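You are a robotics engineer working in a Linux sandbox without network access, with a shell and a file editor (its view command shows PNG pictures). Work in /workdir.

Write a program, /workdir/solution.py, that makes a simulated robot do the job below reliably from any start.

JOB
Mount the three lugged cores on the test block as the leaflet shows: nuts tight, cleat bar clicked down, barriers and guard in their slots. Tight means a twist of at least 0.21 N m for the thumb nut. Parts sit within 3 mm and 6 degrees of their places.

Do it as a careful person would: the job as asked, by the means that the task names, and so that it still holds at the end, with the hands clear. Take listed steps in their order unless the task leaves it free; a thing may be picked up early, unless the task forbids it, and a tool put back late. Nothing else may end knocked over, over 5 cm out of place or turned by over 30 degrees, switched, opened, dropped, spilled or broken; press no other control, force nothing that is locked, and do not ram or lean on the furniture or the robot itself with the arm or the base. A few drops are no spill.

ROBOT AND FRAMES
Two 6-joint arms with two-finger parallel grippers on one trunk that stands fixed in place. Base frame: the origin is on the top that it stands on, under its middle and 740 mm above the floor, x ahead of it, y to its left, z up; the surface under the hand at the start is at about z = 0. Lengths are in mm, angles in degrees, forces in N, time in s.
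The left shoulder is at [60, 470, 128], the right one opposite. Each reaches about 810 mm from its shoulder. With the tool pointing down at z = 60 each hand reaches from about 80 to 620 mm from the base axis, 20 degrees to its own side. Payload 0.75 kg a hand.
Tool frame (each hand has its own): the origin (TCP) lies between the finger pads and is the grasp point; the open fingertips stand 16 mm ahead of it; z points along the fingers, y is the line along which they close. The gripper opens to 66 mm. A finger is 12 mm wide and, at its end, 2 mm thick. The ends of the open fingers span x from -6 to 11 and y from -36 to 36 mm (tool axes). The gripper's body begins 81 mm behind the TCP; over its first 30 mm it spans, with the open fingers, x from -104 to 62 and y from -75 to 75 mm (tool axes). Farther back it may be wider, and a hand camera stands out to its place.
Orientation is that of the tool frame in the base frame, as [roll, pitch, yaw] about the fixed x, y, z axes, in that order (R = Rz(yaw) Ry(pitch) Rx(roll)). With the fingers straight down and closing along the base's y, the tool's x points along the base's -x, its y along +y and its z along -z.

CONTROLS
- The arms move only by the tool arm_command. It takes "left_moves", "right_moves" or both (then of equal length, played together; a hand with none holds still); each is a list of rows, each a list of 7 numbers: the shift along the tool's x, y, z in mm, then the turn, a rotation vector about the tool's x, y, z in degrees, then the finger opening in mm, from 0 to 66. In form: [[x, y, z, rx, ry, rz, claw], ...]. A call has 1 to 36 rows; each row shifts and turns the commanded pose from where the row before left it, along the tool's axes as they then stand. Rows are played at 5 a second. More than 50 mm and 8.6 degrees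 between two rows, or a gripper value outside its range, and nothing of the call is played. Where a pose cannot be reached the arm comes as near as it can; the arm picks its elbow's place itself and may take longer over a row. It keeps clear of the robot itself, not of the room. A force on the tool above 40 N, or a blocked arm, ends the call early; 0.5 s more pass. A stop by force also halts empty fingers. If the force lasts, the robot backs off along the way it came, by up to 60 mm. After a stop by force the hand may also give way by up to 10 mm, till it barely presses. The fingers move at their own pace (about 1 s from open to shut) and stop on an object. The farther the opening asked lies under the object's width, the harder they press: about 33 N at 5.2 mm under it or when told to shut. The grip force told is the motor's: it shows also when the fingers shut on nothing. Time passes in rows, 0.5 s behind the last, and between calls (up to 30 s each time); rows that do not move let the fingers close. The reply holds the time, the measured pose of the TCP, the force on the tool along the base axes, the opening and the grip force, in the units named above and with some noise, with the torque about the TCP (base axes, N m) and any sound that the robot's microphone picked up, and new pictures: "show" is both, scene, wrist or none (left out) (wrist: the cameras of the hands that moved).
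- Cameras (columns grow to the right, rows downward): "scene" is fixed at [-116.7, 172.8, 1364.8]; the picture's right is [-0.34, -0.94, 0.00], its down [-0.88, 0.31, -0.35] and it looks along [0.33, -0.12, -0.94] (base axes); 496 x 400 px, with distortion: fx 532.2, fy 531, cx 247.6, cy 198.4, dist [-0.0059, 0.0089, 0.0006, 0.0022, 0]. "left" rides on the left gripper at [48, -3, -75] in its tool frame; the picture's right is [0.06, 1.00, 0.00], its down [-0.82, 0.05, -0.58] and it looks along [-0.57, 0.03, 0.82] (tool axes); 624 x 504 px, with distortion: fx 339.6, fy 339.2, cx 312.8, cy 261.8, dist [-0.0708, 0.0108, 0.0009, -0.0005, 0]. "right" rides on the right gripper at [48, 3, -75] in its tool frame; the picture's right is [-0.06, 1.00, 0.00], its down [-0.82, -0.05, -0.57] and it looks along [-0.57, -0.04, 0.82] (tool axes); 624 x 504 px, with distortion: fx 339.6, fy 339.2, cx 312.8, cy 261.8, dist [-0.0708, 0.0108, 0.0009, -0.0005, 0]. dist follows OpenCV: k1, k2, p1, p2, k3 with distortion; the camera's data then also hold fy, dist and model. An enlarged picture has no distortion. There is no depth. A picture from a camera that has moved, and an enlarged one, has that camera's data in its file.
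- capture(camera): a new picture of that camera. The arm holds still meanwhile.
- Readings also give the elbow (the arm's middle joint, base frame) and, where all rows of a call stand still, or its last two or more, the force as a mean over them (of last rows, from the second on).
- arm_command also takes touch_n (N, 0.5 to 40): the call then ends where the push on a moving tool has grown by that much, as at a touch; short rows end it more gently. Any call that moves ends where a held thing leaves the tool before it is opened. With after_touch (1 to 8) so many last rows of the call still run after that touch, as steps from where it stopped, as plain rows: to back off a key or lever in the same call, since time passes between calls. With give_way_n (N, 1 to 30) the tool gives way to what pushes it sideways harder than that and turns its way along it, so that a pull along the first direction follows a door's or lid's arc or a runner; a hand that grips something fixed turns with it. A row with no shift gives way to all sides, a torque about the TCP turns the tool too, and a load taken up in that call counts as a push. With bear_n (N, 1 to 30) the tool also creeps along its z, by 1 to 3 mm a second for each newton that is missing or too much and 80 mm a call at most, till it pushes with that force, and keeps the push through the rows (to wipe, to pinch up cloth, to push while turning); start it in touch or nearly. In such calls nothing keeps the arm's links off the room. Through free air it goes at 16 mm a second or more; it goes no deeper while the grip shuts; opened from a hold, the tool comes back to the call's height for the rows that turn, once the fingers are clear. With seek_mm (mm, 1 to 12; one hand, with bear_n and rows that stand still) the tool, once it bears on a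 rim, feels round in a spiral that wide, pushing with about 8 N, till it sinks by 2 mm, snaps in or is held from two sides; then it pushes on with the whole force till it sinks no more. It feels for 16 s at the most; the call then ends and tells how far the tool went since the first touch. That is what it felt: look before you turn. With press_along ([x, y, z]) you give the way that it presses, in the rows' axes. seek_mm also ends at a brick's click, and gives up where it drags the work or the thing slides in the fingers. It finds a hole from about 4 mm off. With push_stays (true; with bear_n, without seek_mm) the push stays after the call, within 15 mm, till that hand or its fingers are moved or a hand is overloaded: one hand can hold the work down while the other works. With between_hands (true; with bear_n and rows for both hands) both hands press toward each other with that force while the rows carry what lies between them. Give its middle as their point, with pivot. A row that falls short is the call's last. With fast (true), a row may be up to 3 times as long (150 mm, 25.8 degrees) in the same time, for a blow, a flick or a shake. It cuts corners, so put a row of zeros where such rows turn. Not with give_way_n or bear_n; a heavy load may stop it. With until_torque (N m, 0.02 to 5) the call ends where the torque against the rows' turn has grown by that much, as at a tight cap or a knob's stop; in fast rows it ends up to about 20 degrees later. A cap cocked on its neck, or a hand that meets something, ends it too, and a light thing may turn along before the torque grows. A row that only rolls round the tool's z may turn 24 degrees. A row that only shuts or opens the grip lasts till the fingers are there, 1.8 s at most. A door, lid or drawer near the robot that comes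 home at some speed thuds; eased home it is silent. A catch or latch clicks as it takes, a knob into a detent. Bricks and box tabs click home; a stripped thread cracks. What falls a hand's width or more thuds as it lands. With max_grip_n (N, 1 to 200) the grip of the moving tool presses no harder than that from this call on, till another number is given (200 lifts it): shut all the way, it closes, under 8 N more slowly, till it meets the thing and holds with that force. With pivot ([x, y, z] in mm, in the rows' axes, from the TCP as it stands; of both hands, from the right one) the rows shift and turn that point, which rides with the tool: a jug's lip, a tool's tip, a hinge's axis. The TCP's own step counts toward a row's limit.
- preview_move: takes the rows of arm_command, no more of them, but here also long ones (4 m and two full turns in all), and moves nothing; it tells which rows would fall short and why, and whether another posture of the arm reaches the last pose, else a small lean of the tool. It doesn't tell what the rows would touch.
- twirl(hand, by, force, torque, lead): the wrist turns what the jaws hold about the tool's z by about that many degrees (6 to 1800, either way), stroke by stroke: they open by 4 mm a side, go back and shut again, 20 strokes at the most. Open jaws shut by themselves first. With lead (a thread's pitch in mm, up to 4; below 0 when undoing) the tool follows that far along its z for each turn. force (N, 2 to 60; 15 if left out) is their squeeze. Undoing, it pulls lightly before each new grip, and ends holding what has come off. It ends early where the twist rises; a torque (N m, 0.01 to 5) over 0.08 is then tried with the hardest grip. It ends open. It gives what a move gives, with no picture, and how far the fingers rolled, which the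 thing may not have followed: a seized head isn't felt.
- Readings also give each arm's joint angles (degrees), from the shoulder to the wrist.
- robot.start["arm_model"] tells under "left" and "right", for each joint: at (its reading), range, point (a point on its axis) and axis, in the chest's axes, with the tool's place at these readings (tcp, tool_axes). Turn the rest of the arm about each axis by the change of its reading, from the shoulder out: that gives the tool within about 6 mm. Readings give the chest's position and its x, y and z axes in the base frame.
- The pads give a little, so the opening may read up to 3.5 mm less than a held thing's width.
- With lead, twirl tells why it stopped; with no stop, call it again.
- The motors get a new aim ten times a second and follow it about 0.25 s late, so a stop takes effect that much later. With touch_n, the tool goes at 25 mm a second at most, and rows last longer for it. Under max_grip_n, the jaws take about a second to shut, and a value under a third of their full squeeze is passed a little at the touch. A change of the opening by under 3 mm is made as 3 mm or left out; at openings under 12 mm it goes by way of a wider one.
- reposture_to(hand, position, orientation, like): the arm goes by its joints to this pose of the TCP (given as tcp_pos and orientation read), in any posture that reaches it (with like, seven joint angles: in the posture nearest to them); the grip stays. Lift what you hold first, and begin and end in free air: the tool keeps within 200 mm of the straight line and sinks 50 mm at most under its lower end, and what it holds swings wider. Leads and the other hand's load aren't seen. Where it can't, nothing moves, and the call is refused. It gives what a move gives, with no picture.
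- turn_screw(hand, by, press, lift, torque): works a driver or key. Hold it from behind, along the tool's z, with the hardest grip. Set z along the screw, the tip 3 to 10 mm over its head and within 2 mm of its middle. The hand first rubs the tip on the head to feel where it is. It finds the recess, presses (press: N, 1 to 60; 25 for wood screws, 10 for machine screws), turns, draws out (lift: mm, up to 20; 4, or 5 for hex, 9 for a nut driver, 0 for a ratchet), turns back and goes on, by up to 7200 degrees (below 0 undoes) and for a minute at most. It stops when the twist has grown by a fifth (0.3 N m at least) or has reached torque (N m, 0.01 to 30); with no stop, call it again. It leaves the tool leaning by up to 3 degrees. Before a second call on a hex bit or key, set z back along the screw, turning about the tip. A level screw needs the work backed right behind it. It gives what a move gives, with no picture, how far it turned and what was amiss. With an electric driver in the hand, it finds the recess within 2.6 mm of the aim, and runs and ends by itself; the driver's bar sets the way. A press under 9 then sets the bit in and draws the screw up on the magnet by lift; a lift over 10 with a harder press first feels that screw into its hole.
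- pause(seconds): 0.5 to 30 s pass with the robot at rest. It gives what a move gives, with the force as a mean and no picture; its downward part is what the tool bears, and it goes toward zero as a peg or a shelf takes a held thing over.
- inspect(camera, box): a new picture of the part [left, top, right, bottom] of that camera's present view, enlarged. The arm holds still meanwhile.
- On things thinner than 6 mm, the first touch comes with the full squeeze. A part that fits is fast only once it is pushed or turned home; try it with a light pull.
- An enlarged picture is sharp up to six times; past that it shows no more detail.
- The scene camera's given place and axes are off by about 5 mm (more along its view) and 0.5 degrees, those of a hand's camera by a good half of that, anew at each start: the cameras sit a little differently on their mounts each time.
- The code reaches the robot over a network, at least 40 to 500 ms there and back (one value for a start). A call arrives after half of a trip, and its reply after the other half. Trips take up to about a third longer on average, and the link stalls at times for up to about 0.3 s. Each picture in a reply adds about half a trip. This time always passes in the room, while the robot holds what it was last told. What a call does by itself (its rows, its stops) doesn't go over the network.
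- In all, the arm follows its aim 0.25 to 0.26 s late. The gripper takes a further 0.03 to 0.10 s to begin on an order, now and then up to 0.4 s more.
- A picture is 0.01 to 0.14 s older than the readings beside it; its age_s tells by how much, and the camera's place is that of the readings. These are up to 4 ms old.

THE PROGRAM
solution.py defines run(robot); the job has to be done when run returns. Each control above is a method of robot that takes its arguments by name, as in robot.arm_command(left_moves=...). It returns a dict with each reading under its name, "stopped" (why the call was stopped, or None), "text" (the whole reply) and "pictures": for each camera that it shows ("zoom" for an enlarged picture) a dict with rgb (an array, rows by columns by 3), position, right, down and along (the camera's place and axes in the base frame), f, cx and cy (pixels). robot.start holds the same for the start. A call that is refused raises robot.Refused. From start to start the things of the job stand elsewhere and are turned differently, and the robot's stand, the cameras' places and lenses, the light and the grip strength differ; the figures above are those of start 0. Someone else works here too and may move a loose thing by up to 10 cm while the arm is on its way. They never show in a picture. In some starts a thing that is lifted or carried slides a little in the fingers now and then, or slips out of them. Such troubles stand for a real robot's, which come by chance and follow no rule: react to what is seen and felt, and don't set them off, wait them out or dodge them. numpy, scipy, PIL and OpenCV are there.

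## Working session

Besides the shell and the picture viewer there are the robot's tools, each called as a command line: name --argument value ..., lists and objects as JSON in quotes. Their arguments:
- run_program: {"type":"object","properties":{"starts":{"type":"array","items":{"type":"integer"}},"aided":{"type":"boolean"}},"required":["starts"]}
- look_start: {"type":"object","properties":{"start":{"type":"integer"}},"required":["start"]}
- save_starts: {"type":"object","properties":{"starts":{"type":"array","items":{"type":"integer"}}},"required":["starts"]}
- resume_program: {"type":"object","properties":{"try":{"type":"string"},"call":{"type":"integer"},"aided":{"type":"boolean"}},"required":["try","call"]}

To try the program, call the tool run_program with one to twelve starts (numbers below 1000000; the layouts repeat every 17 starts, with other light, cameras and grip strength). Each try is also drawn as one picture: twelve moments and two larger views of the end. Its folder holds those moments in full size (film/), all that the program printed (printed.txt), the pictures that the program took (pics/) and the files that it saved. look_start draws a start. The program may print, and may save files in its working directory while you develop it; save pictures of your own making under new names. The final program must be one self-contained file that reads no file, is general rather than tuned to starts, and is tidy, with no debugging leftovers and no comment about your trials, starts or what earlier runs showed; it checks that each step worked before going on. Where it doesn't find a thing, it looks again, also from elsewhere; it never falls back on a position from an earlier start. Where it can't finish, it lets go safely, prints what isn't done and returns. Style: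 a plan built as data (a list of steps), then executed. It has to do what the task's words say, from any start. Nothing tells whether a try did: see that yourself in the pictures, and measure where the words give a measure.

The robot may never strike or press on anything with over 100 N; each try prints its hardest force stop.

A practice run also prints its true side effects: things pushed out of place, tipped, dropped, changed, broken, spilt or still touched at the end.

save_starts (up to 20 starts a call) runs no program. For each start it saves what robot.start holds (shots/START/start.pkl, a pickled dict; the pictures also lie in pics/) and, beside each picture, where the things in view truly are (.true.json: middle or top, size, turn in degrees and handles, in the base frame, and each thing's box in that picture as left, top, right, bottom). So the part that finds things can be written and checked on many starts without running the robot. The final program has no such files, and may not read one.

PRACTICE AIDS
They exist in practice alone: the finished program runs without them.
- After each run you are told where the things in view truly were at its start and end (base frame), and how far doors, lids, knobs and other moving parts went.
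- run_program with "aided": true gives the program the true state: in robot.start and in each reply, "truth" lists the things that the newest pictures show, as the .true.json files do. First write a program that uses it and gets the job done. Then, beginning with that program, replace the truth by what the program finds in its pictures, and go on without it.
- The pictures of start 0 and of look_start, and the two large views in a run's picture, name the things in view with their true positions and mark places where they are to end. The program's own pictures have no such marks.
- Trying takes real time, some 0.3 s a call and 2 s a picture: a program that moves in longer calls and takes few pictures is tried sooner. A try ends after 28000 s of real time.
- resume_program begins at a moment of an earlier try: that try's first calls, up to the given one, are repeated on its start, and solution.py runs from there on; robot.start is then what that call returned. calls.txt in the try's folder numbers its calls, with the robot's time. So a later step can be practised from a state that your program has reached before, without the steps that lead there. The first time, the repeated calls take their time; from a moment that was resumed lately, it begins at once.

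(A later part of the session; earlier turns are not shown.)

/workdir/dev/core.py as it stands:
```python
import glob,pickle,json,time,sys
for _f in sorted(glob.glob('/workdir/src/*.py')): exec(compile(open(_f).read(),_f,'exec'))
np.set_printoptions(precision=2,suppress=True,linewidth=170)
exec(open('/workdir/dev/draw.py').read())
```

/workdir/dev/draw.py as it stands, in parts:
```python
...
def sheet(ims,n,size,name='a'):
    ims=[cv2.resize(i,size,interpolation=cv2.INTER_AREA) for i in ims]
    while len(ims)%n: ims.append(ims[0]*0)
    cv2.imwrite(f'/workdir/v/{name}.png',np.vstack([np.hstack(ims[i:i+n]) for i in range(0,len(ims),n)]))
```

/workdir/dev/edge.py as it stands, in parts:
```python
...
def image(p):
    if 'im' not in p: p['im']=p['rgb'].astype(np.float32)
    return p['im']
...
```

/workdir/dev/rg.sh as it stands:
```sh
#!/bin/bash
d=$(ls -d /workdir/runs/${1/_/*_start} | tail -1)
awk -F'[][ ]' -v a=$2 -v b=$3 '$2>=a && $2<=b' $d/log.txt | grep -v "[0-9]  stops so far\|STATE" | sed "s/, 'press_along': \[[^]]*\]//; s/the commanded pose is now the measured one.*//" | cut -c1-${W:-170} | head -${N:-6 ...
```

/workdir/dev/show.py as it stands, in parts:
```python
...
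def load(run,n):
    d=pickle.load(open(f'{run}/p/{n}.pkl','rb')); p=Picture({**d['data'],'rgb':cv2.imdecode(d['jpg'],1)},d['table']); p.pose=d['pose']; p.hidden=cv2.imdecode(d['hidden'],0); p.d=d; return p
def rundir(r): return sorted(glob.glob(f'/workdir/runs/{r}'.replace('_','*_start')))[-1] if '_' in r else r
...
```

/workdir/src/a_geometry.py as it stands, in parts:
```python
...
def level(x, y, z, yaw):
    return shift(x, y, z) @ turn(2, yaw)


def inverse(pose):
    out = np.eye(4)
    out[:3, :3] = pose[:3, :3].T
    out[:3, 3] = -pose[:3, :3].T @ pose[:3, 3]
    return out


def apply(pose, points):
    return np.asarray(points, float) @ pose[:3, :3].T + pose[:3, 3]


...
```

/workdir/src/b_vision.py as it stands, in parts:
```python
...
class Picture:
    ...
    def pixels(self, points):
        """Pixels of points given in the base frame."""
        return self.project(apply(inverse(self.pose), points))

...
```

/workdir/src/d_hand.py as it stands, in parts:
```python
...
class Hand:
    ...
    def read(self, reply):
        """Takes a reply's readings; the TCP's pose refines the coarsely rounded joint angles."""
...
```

View /workdir/v/a.png

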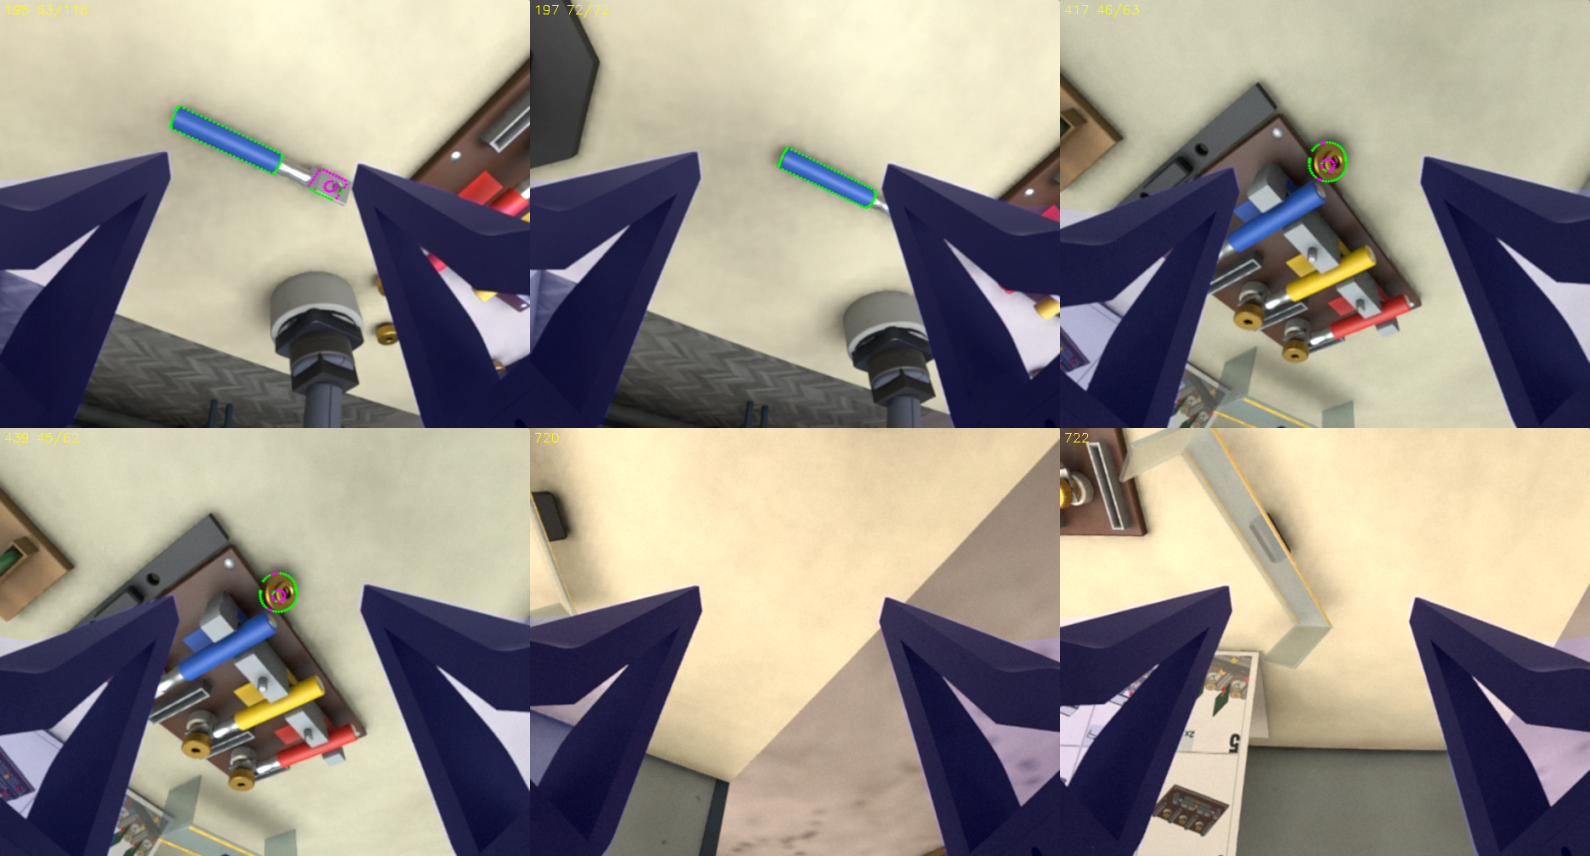

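```bash
cd /workdir/dev; python3 - <<'E'
from show import *
ims=[]
for r,n,c in (('036_27',195,(385,215)),('036_27',199,None),('036_27',207,None),('036_23',417,(315,190)),('036_23',439,(328,193)),('036_27',209,None)):
    run=rundir(r)
    try: p=load(run,n)
    except: continue
    if c is None: c=p.pixels(apply(level(124,145,0,-173),[0,50,5])).round().astype(int)
    x,y=c; im=cv2.getRectSubPix(p.image[:,:,::-1].astype(np.uint8),(130,100),(float(x),float(y))); ims.append(cv2.resize(im,None,fx=4,fy=4,interpolation=cv2.INTER_CUBIC))
sheet(ims,3,(520,400))
E
echo ok
```

```text
ok
```

View /workdir/v/a.png

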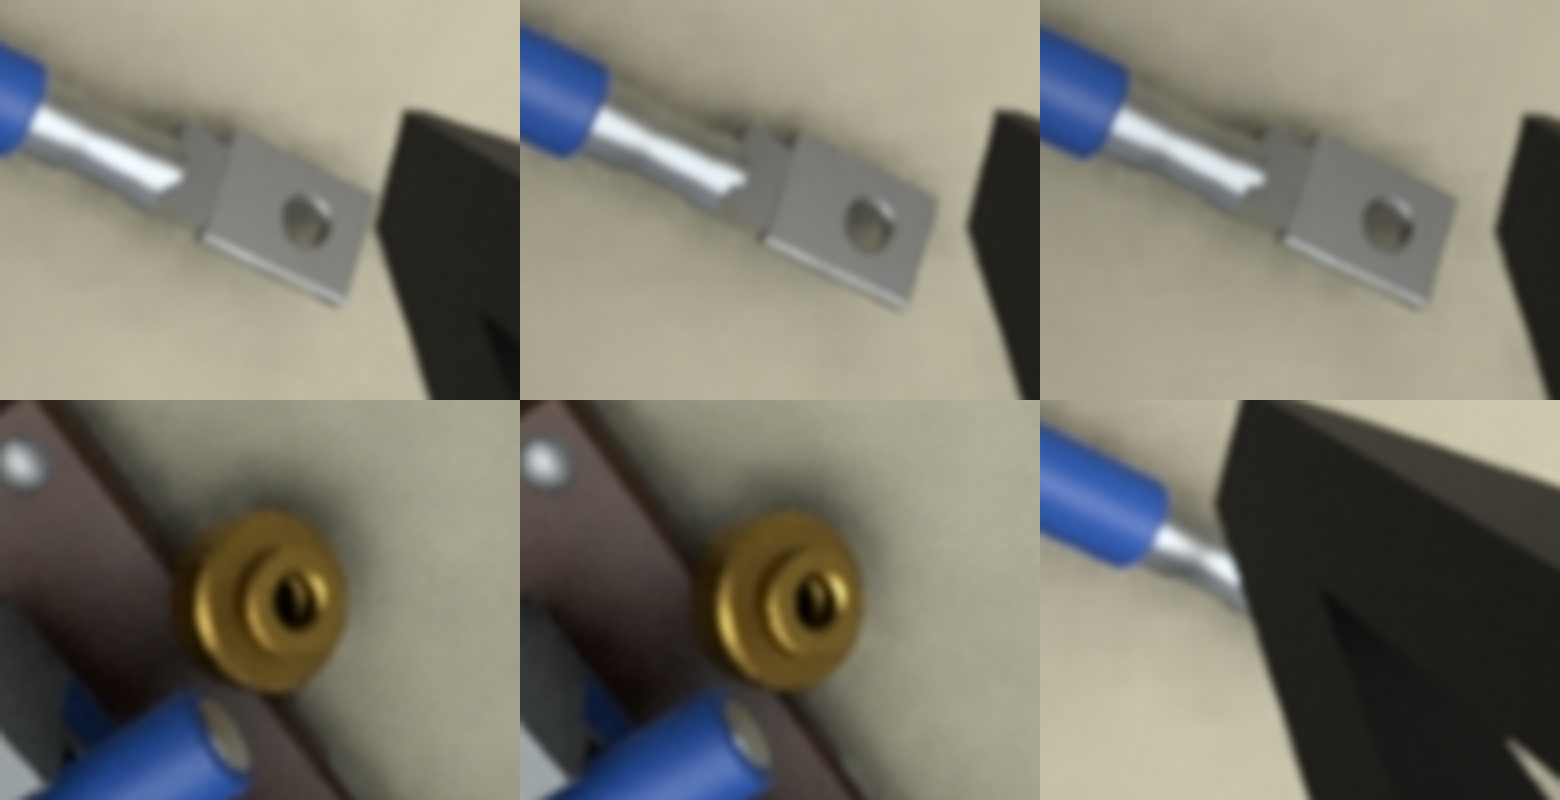

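```bash
cd /workdir
W=135 N=75 dev/rg.sh 036_33 530 600 | grep -v "part (" 
```

```text
[530 1616]  CHECK cleat bar (0.1 0.0 0.5 -0.0 -0.1 0.2) 93 123
[530 1616] STEP barrier between red and yellow
[532 1622] PICK barrier right grasp (0.0 3.0 49.0 -127.3 127.3 0.0) cost 0.0 1.3 open 26 12 (301.0 -306.3 11.8 | -98.3 t0.9) -> (369.8 
[539 1636]  settled 2 el 124 (0.0 0.1 -0.4) (-0.1 0.1 0.4)
[540 1639]  lowered -0.2 True F [2.2, -0.3, 4.2]
[544 1646]  hold (-0.9 -0.2 -0.6 0.3 -0.3 -0.1) 31 47 w 3.0
[546 1651]  hold (-0.9 -0.2 -0.6 0.3 -0.3 -0.1) 29 47 w 3.0
[546 1651]    block (0.3 0.2 0.3 -0.0 0.0 -0.0) 226 244 part off (-0.4 -1.8 54.5 -0.1 -0.2 0.2)
[548 1654]  hold (-0.9 -0.2 -0.6 0.3 -0.3 -0.1) 30 47 w 3.0
[548 1654]    block (-0.1 -0.0 0.7 -0.0 -0.0 0.0) 176 183 part off (1.7 2.1 29.6 0.1 0.3 -0.4)
[550 1656]  hold (-0.9 -0.2 -0.6 0.3 -0.3 -0.1) 26 47 w 3.0
[550 1656]    block (-0.1 0.2 0.2 -0.0 -0.0 -0.0) 161 169 part off (1.0 1.5 21.7 -0.1 0.1 -0.3)
[552 1661]  settled 2 el 66 (-0.2 0.4 -1.2) (0.3 0.1 -0.2)
[554 1665]  lowered -0.2 True F [2.5, 3.0, 7.6]
[555 1665]  hold (-3.6 -0.7 4.6 0.3 -9.2 -1.2) 21 44 slid 28 42 w 3.0
[555 1665]    block (-0.1 0.0 -0.1 0.0 0.1 -0.0) 124 135 part off (0.1 10.3 -5.7 8.9 -0.3 1.2)
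[555 1665]  GO_IN False (0.1 10.3 -5.7 8.9 -0.3 1.2) F [2.5, 3.0, 7.6]
[558 1672]  hold (-3.6 -0.7 4.6 0.3 -9.2 -1.2) 28 46 w 3.0
[558 1672]    block (0.1 0.2 0.0 0.1 0.0 0.0) 172 186 part off (1.2 0.8 30.0 0.0 0.1 -0.3)
[561 1684]  ASIDE bias (0.0 0.0 0.0 0.0 0.0 0.0) barrier 24 36 block (-0.2 0.5 -0.4 0.1 0.0 -0.0) 206 234 pic 560
[563 1686]  hold (-3.6 -0.7 4.6 0.3 -9.2 -1.2) 26 46 w 3.0
[563 1686]    block (0.0 0.1 0.2 0.0 0.0 0.1) 149 162 part off (-0.6 -1.4 19.8 -0.2 0.0 0.1)
[565 1690]  settled 2 el 59 (0.3 0.1 -0.8) (0.2 0.0 -0.4)
[568 1695]  lowered 0.7 True F [7.6, 7.5, 10.0]
[569 1695]  hold (-2.5 -0.7 5.0 0.7 1.7 -0.6) 14 42 slid 32 47 w 3.0
[569 1695]    block (0.1 -0.2 0.1 -0.0 0.0 0.0) 128 136 part off (0.5 -9.6 1.7 -10.8 -0.3 -0.6)
[569 1695]  GO_IN False (0.5 -9.6 1.7 -10.8 -0.3 -0.6) F [7.6, 7.5, 10.0]
[572 1702]  hold (-4.3 -1.3 4.0 3.7 -4.0 -0.9) 24 47 slid 40 52 w 3.0
[572 1702]    block (0.1 -0.1 0.0 -0.0 -0.1 -0.0) 174 187 part off (2.5 3.1 29.1 5.4 -2.9 0.4)
[575 1715]  ASIDE bias (0.0 0.0 0.0 0.0 0.0 0.0) barrier 25 38 block (-0.1 0.4 -0.5 0.0 0.0 -0.0) 200 230 pic 574
[577 1717]  hold (-4.3 -1.3 4.0 3.7 -4.0 -0.9) 36 52 w 3.0
[577 1717]    block (0.1 -0.1 -0.0 -0.0 -0.1 0.0) 150 168 part off (0.5 1.3 22.3 0.1 0.0 -0.2)
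[580 1724]  settled 3 el 68 (-0.2 0.1 -0.4) (-0.1 0.1 -0.4)
[583 1730]  lowered -2.4 True F [1.2, 2.6, 4.0]
[584 1730]  hold (-1.5 -1.2 1.3 4.1 -7.7 -0.8) 23 45 slid 36 46 w 3.0
[584 1730]    block (-0.1 0.2 0.1 -0.0 0.0 0.0) 115 120 part off (-4.6 -1.5 -0.3 3.8 0.1 0.2)
[584 1730]  GO_IN False (-4.6 -1.5 -0.3 3.8 0.1 0.2) F [1.2, 2.6, 4.0]
[587 1736]  hold (-1.5 -1.2 1.3 4.1 -7.7 -0.8) 38 51 w 3.0
[587 1736]    block (0.0 -0.0 -0.0 -0.0 -0.0 0.0) 153 173 part off (-0.1 1.2 30.5 0.2 0.1 -0.3)
[590 1748]  ASIDE bias (-1.6 -4.9 0.3 -4.3 0.2 0.3) barrier 26 36 block (-0.2 0.4 -0.3 0.1 -0.0 -0.1) 210 234 pic 589
[592 1750]  hold (-1.5 -1.2 1.3 4.1 -7.7 -0.8) 40 51 w 3.0
[592 1750]    block (0.2 0.0 -0.1 -0.0 0.0 0.0) 144 163 part off (0.2 -1.8 20.3 -0.2 -0.5 0.6)
[594 1754]  settled 2 el 68 (0.2 -0.4 0.0) (-0.1 0.2 0.3)
[597 1760]  lowered 10.6 True F [1.6, 0.9, 17.9]
[598 1760]  hold (-1.4 -0.7 1.2 3.7 -8.2 -0.7) 43 53 w 3.0
[598 1760]    block (0.3 -0.3 -0.1 -0.0 0.0 0.0) 140 149 part off (-3.9 2.6 10.3 1.1 1.6 -0.7)
[598 1760]  GO_IN False (-3.9 2.6 10.3 1.1 1.6 -0.7) F [1.6, 0.9, 17.9]
```

```bash
cd /workdir/dev; python3 show.py 036_33 544 550 555 560 569 574 n=3 s=2 crop=170,110,450,380 z=0.95 && echo ok
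```

```text
ok
```

View /workdir/v/a.png

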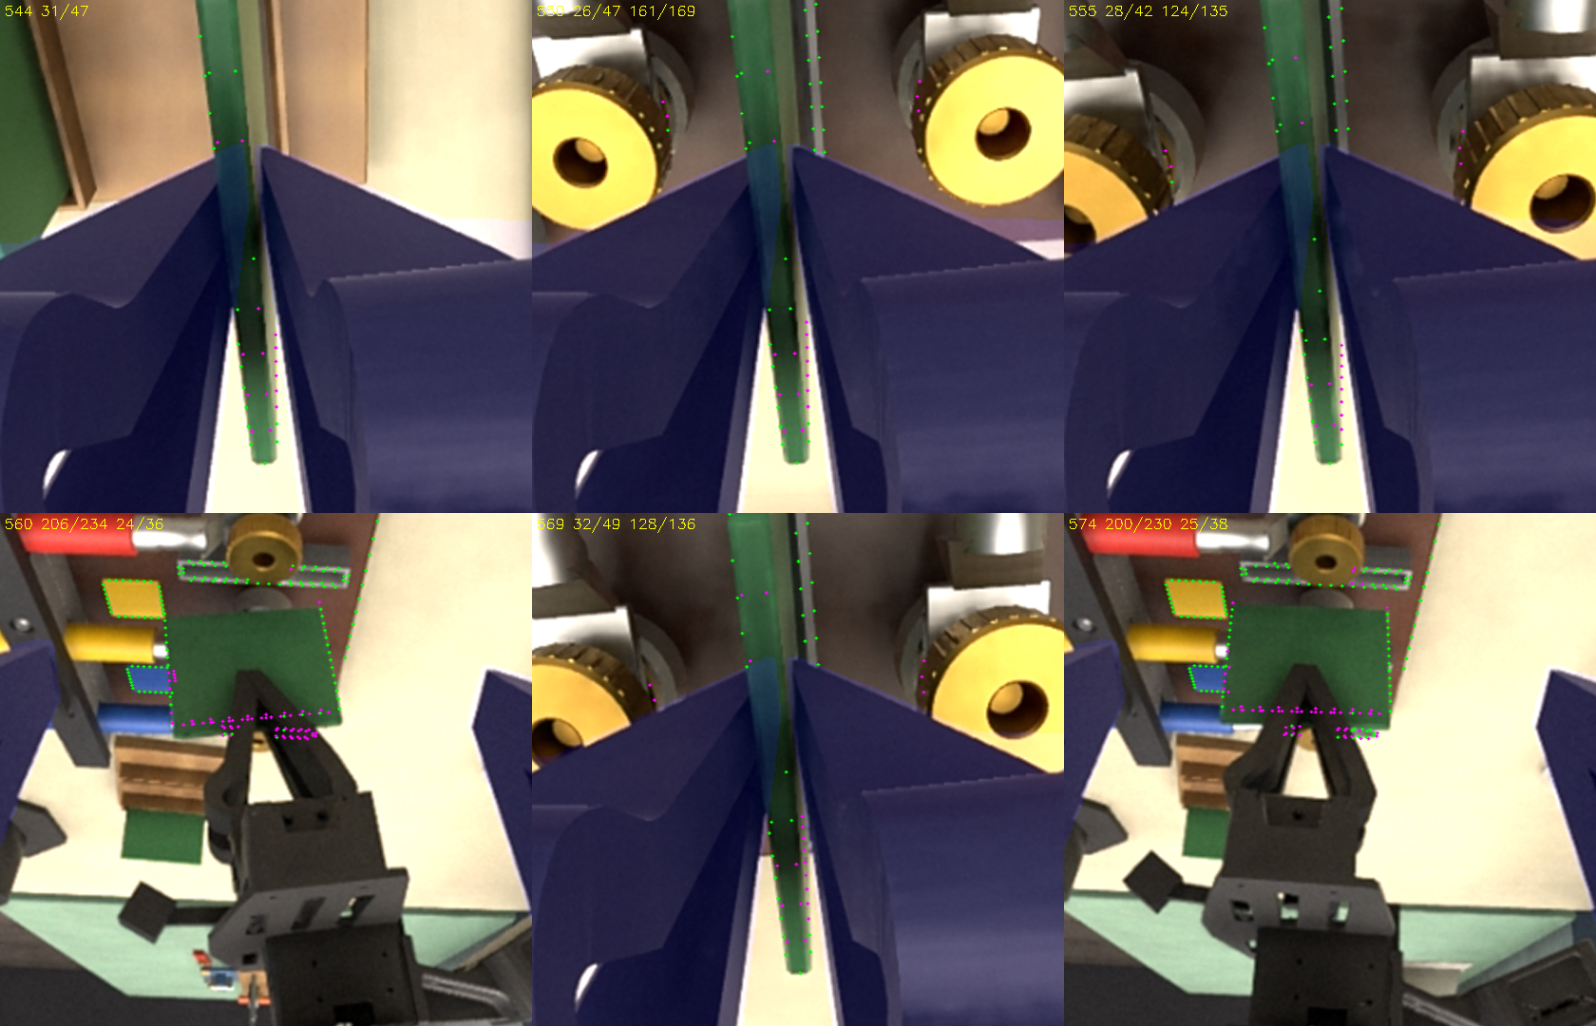

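```bash
cd /workdir; for a in "034_0 596 662" "034_9 530 568" "034_11 640 740"; do echo "== $a"; W=135 N=75 dev/rg.sh $a | grep  "GO_IN\|ASIDE\|lowered\|slid\|PICK\|CHECK\|TROUB\|STOP"; done
```

```text
== 034_0 596 662
[620 1597]  lowered 6.8 True F [4.8, 10.2, 13.8]
[621 1597]  GO_IN False (2.6 1.5 6.4 -0.4 -0.6 0.1) F [4.8, 10.2, 13.8]
[627 1611]  ASIDE bias (0.4 -1.7 -3.1 0.5 0.1 0.1) barrier 32 35 block (0.3 -0.4 -0.2 0.1 -0.0 0.0) 201 230 pic 626
[636 1624]  lowered 3.9 True F [1.2, 2.1, 8.9]
[637 1624]  GO_IN False (2.0 0.1 3.3 -0.3 -0.5 -0.1) F [1.2, 2.1, 8.9]
[643 1638]  ASIDE bias (-0.2 -1.6 -5.5 0.5 0.3 0.2) barrier 30 35 block (0.0 -0.2 -0.5 0.2 -0.0 0.0) 215 246 pic 642
[657 1660]  lowered 1.6 True F [2.6, 5.7, 7.5]
[658 1660]  GO_IN True (1.9 -0.4 1.0 0.0 -0.1 -0.0) F [2.6, 5.7, 7.5]
[662 1667]  CHECK barrier (0.3 0.8 0.7 0.7 -0.5 -0.3) 50 57
== 034_9 530 568
[548 1575]  lowered 3.3 True F [3.4, 7.8, 13.1]
[549 1575]  GO_IN False (1.3 -0.6 2.1 -0.6 0.2 -0.0) F [3.4, 7.8, 13.1]
[555 1590]  ASIDE bias (-0.5 0.1 -0.7 1.2 0.1 0.0) barrier 29 33 block (-1.2 -0.8 -1.5 0.0 0.0 -0.0) 195 228 pic 554
[563 1603]  lowered 1.5 True F [5.1, 9.9, 9.9]
[564 1603]  GO_IN True (0.6 -0.4 1.2 -0.6 0.1 -0.0) F [5.1, 9.9, 9.9]
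[568 1611]  CHECK barrier (-0.1 0.8 1.2 1.1 -0.3 -0.1) 40 50
== 034_11 640 740
[640 1632]  CHECK cleat bar (-0.0 0.0 0.6 -0.0 0.1 -0.0) 92 130
[642 1637] PICK barrier right grasp (0.0 2.0 49.3 -123.1 123.1 8.6) cost 0.2 1.7 open 26 12 (379.7 -120.1 11.7 | -85.3 t0.8) -> (378.6 
[652 1656]  lowered -2.2 True F [1.4, 1.1, 3.5]
[658 1665]  hold (-0.3 -0.3 -2.5 0.1 0.0 0.1) 24 49 slid 38 65 w 2.7
[670 1684]  lowered 1.1 True F [2.9, 2.7, 8.4]
[671 1684]  hold (-0.3 -0.3 -2.5 0.1 0.0 0.1) 32 59 slid 31 45 w 2.7
[671 1684]  GO_IN True (-0.7 -0.7 0.6 -0.1 0.4 0.0) F [2.9, 2.7, 8.4]
[673 1690] PICK barrier left grasp (0.0 4.6 48.1 119.8 -119.8 14.7) cost 2.0 1.5 open 12 12 (376.7 -12.8 12.6 | 90.4 t0.4) -> (377.5 13
[684 1715]  lowered -0.8 True F [0.7, -1.7, 4.8]
[690 1729]  hold (1.1 0.5 -0.5 -0.3 7.9 -0.2) 18 37 slid 50 65 w 2.7
[701 1746]  lowered 5.7 True F [-0.6, 0.3, 14.4]
[702 1746]  GO_IN False (0.9 0.0 5.4 0.0 -0.1 -0.0) F [-0.6, 0.3, 14.4]
[705 1749]  hold (1.9 0.7 2.7 -1.1 9.1 -0.4) 25 65 slid 56 63 w 2.7
[708 1760]  ASIDE bias (0.0 0.0 0.0 0.0 0.0 0.0) barrier 24 35 block (0.3 0.1 -0.4 0.1 -0.0 0.0) 176 188 pic 707
[716 1771]  lowered 2.6 True F [2.3, -3.2, 13.1]
[717 1771]  GO_IN False (-0.3 1.7 2.0 0.1 -0.8 0.3) F [2.3, -3.2, 13.1]
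[723 1784]  ASIDE bias (0.0 0.0 0.0 0.0 0.0 0.0) barrier 23 35 block (0.3 0.1 -0.4 0.2 -0.0 -0.0) 175 192 pic 722
[732 1796]  lowered 2.5 True F [0.8, -2.1, 13.5]
[733 1796]  GO_IN True (0.5 1.0 2.0 -0.1 -1.2 0.6) F [0.8, -2.1, 13.5]
[737 1804] TROUBLE in check : the barrier doesn't sit in its place
```

```bash
cd /workdir; cat > /tmp/t1.py <<'E'
exec(open('/workdir/dev/off.py').read())
import re
for d in sorted(glob.glob('/workdir/runs/03[346]_start*')):
    F=pickle.load(open(d+'/fits.pkl','rb')); L=open(d+'/log.txt').read().split('\n'); fresh=False; out=[]
    for l in L:
        if ' PICK ' in l: fresh=True; side='L' if ' left ' in l else 'R'; name=[k.name for k in KINDS if k.name in l][0]
        m=re.match(r'\[(\d+) \d+\]  hold',l)
        if m and fresh:
            fresh=False; n=int(m.group(1)); f=[f for f in F if f[0]==n and f[1]==name][0]
            p=pickle.load(open(f'{d}/p/{n}.pkl','rb')); T=inverse(p['tool']); k=[k for k in KINDS if k.name==name][0]
            a,b=apply(T@f[2],k.middle),apply(T@f[3],k.middle)
            out.append('%s%s%+.0f%+.0f'%(name[:2] if 'core' not in name else 'co',side,(b-a)[0],(b-a)[2]))
    print(d[-12:],' '.join(out))
E
python3 /tmp/t1.py | head -c 4000; W=150 dev/rg.sh 036_20 328 366
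```

```text
s/033_start1 coL-0+0 coL-0+0 coL+0+0 thL-0+0 thR-0+0 thR-0+0 clR+0+0 baR+0+0 baR+1-0 guL+0-0
s/033_start2 coL+0-0 coL+0+0 coL+0-0 thL-1-0 thR-1+0 thR-0-0 thR-0+0 thL-0+1
s/033_start5 coL+1-1 coL-0+0 coL+1-0 thL-0+0 thR-2-0 thL-1+0 thL-0+0 thR+0+0 clL+0+1 baL-0+0 baR-0-0 baL-0+0 guL+0+0
s/033_start8 coL+0+0 coL+0-0 coL-0-0 coL-0-0 thL-0+0 thR+1-0 thR-0-0 clR-0+0 baR+1+0 baR-1+0 guL+0+0
s/034_start0 guL+0+0 coL+0+0 guL+0-0 coL+0+0 coL+0-0 coL+0-0 thR+0+0 thR+1-1 thR-0+0 clR+0+0 baR+0+0 baR-0+0 guL+1+2
/034_start10 coL-0-0 coL+0-0 coR+0+1 coL+0-0 coR+1-0
/034_start11 coL+0+0 coL-0+0 coL+1-0 thL-0+0 thR+0-0 thR-0+1 clR-0+0 baR-0+0 baL+1+0 baR-0+0 baL+0-0
s/034_start3 coR+0-0 coR+1-0 coR-0-0 thR+1-1
s/034_start4 
s/034_start6 coL+0-0
s/034_start7 coL-0+0 coL+1-0
s/034_start9 coL+0-0 coR+0+0 coL+1-0 thL-0+0 thR-0+0 thR-1-1 clR+0+0 baR+0-0 baR-1-0 guL+1+2
/036_start20 coR-0-0 coR+0-0 coR-0-0 thR+0-0 thL-1+1 thR-0+0 thL-0-1 clL-0+0 baL+0+0 baL-0+0 guR+0-0
/036_start23 coL-0-0 coR-0-0 coL+0-0 coR+0-0 thR-0+0 thR-0+0 thR+0-0
/036_start27 coL+0-0 coL+0+0 coR-0+0 coL+0-0
/036_start33 coL+0+0 coR+1+0 coR+1-1 coR+0-0 thR+0+0 thR-1-0 thR+0+0 clR-0+0 baR+0+0 baR+0+0 baR+0-0 guL+0+0
[328 784]  CHECK thumb nut (0.0 -0.7 -1.2 -1.8 -0.1 0.0) 66 66
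[328 784] STEP thumb nut tight on the yellow core
[330 790] PICK thumb nut left grasp (7.8 0.0 19.8 -0.0 -140.0 -0.0) cost 2.6 0.9 open 51 51 (20.2 115.1 0.0 | 17.9 t0.0) -> (124.2 -2.1 43.0 | 0.2 t0.
[332 797]  part (1.1 0.4 1.8 0.1 0.1 0.0) 66 66
[334 798]  part (-0.0 0.0 -0.3 0.1 0.5 0.0) 66 66
[339 806]  settled 4 el 124 (0.5 -0.7 0.5) (-0.6 -0.4 -0.2)
[340 808]  lowered -0.9 True F [0.3, -1.6, 4.3]
[344 813]  hold (0.9 -0.2 0.5 0.1 1.6 0.1) 53 53 w 26.0
[346 818]  hold (-0.4 -0.3 1.5 0.2 3.0 0.0) 52 53 w 26.0
[346 818]    block (0.9 0.4 -0.1 -0.1 -0.1 0.0) 181 191 part off (-1.0 0.1 52.5 -0.2 1.6 0.0)
[348 820]  hold (-0.4 -0.3 1.5 0.2 3.0 0.0) 52 53 w 26.0
[348 820]    block (0.8 0.4 -0.0 -0.1 -0.2 -0.1) 135 153 part off (-1.7 0.3 18.6 0.1 0.2 -0.0)
[350 821]  hold (-0.4 -0.3 1.5 0.2 3.0 0.0) 53 53 w 26.0
[350 821]    block (0.9 0.3 -0.2 -0.0 -0.1 -0.0) 132 154 part off (-0.1 0.4 10.3 0.4 -0.0 -0.2)
[356 831]  settled 6 el 73 (0.1 0.5 -1.3) (-0.1 0.2 -0.3)
[358 833]  lowered 2.3 True F [3.6, -5.5, 11.7]
[359 833]  hold (-0.4 -0.3 1.5 0.2 3.0 0.0) 52 53 w 26.0
[359 833]    block (1.0 0.3 -0.2 -0.0 -0.2 0.0) 129 155 part off (-0.0 -0.2 1.9 -0.5 0.7 0.5)
[359 833]  GO_IN True (-0.0 -0.2 1.9 -0.5 0.7 0.5) F [3.6, -5.5, 11.7]
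[363 839] TROUBLE in check : the thumb nut doesn't sit in its place
[363 839] STEP thumb nut tight on the yellow core
```

```bash
cd /workdir; wc -l src/*.py
```

```text
  162 src/a_geometry.py
  321 src/b_vision.py
  163 src/c_shapes.py
  231 src/d_hand.py
  104 src/e_parts.py
  125 src/f_ways.py
   38 src/g_calibration.py
  268 src/h_bench.py
   98 src/i_routes.py
  191 src/j_handling.py
   91 src/j_tighten.py
  108 src/k_job.py
 1900 total
```

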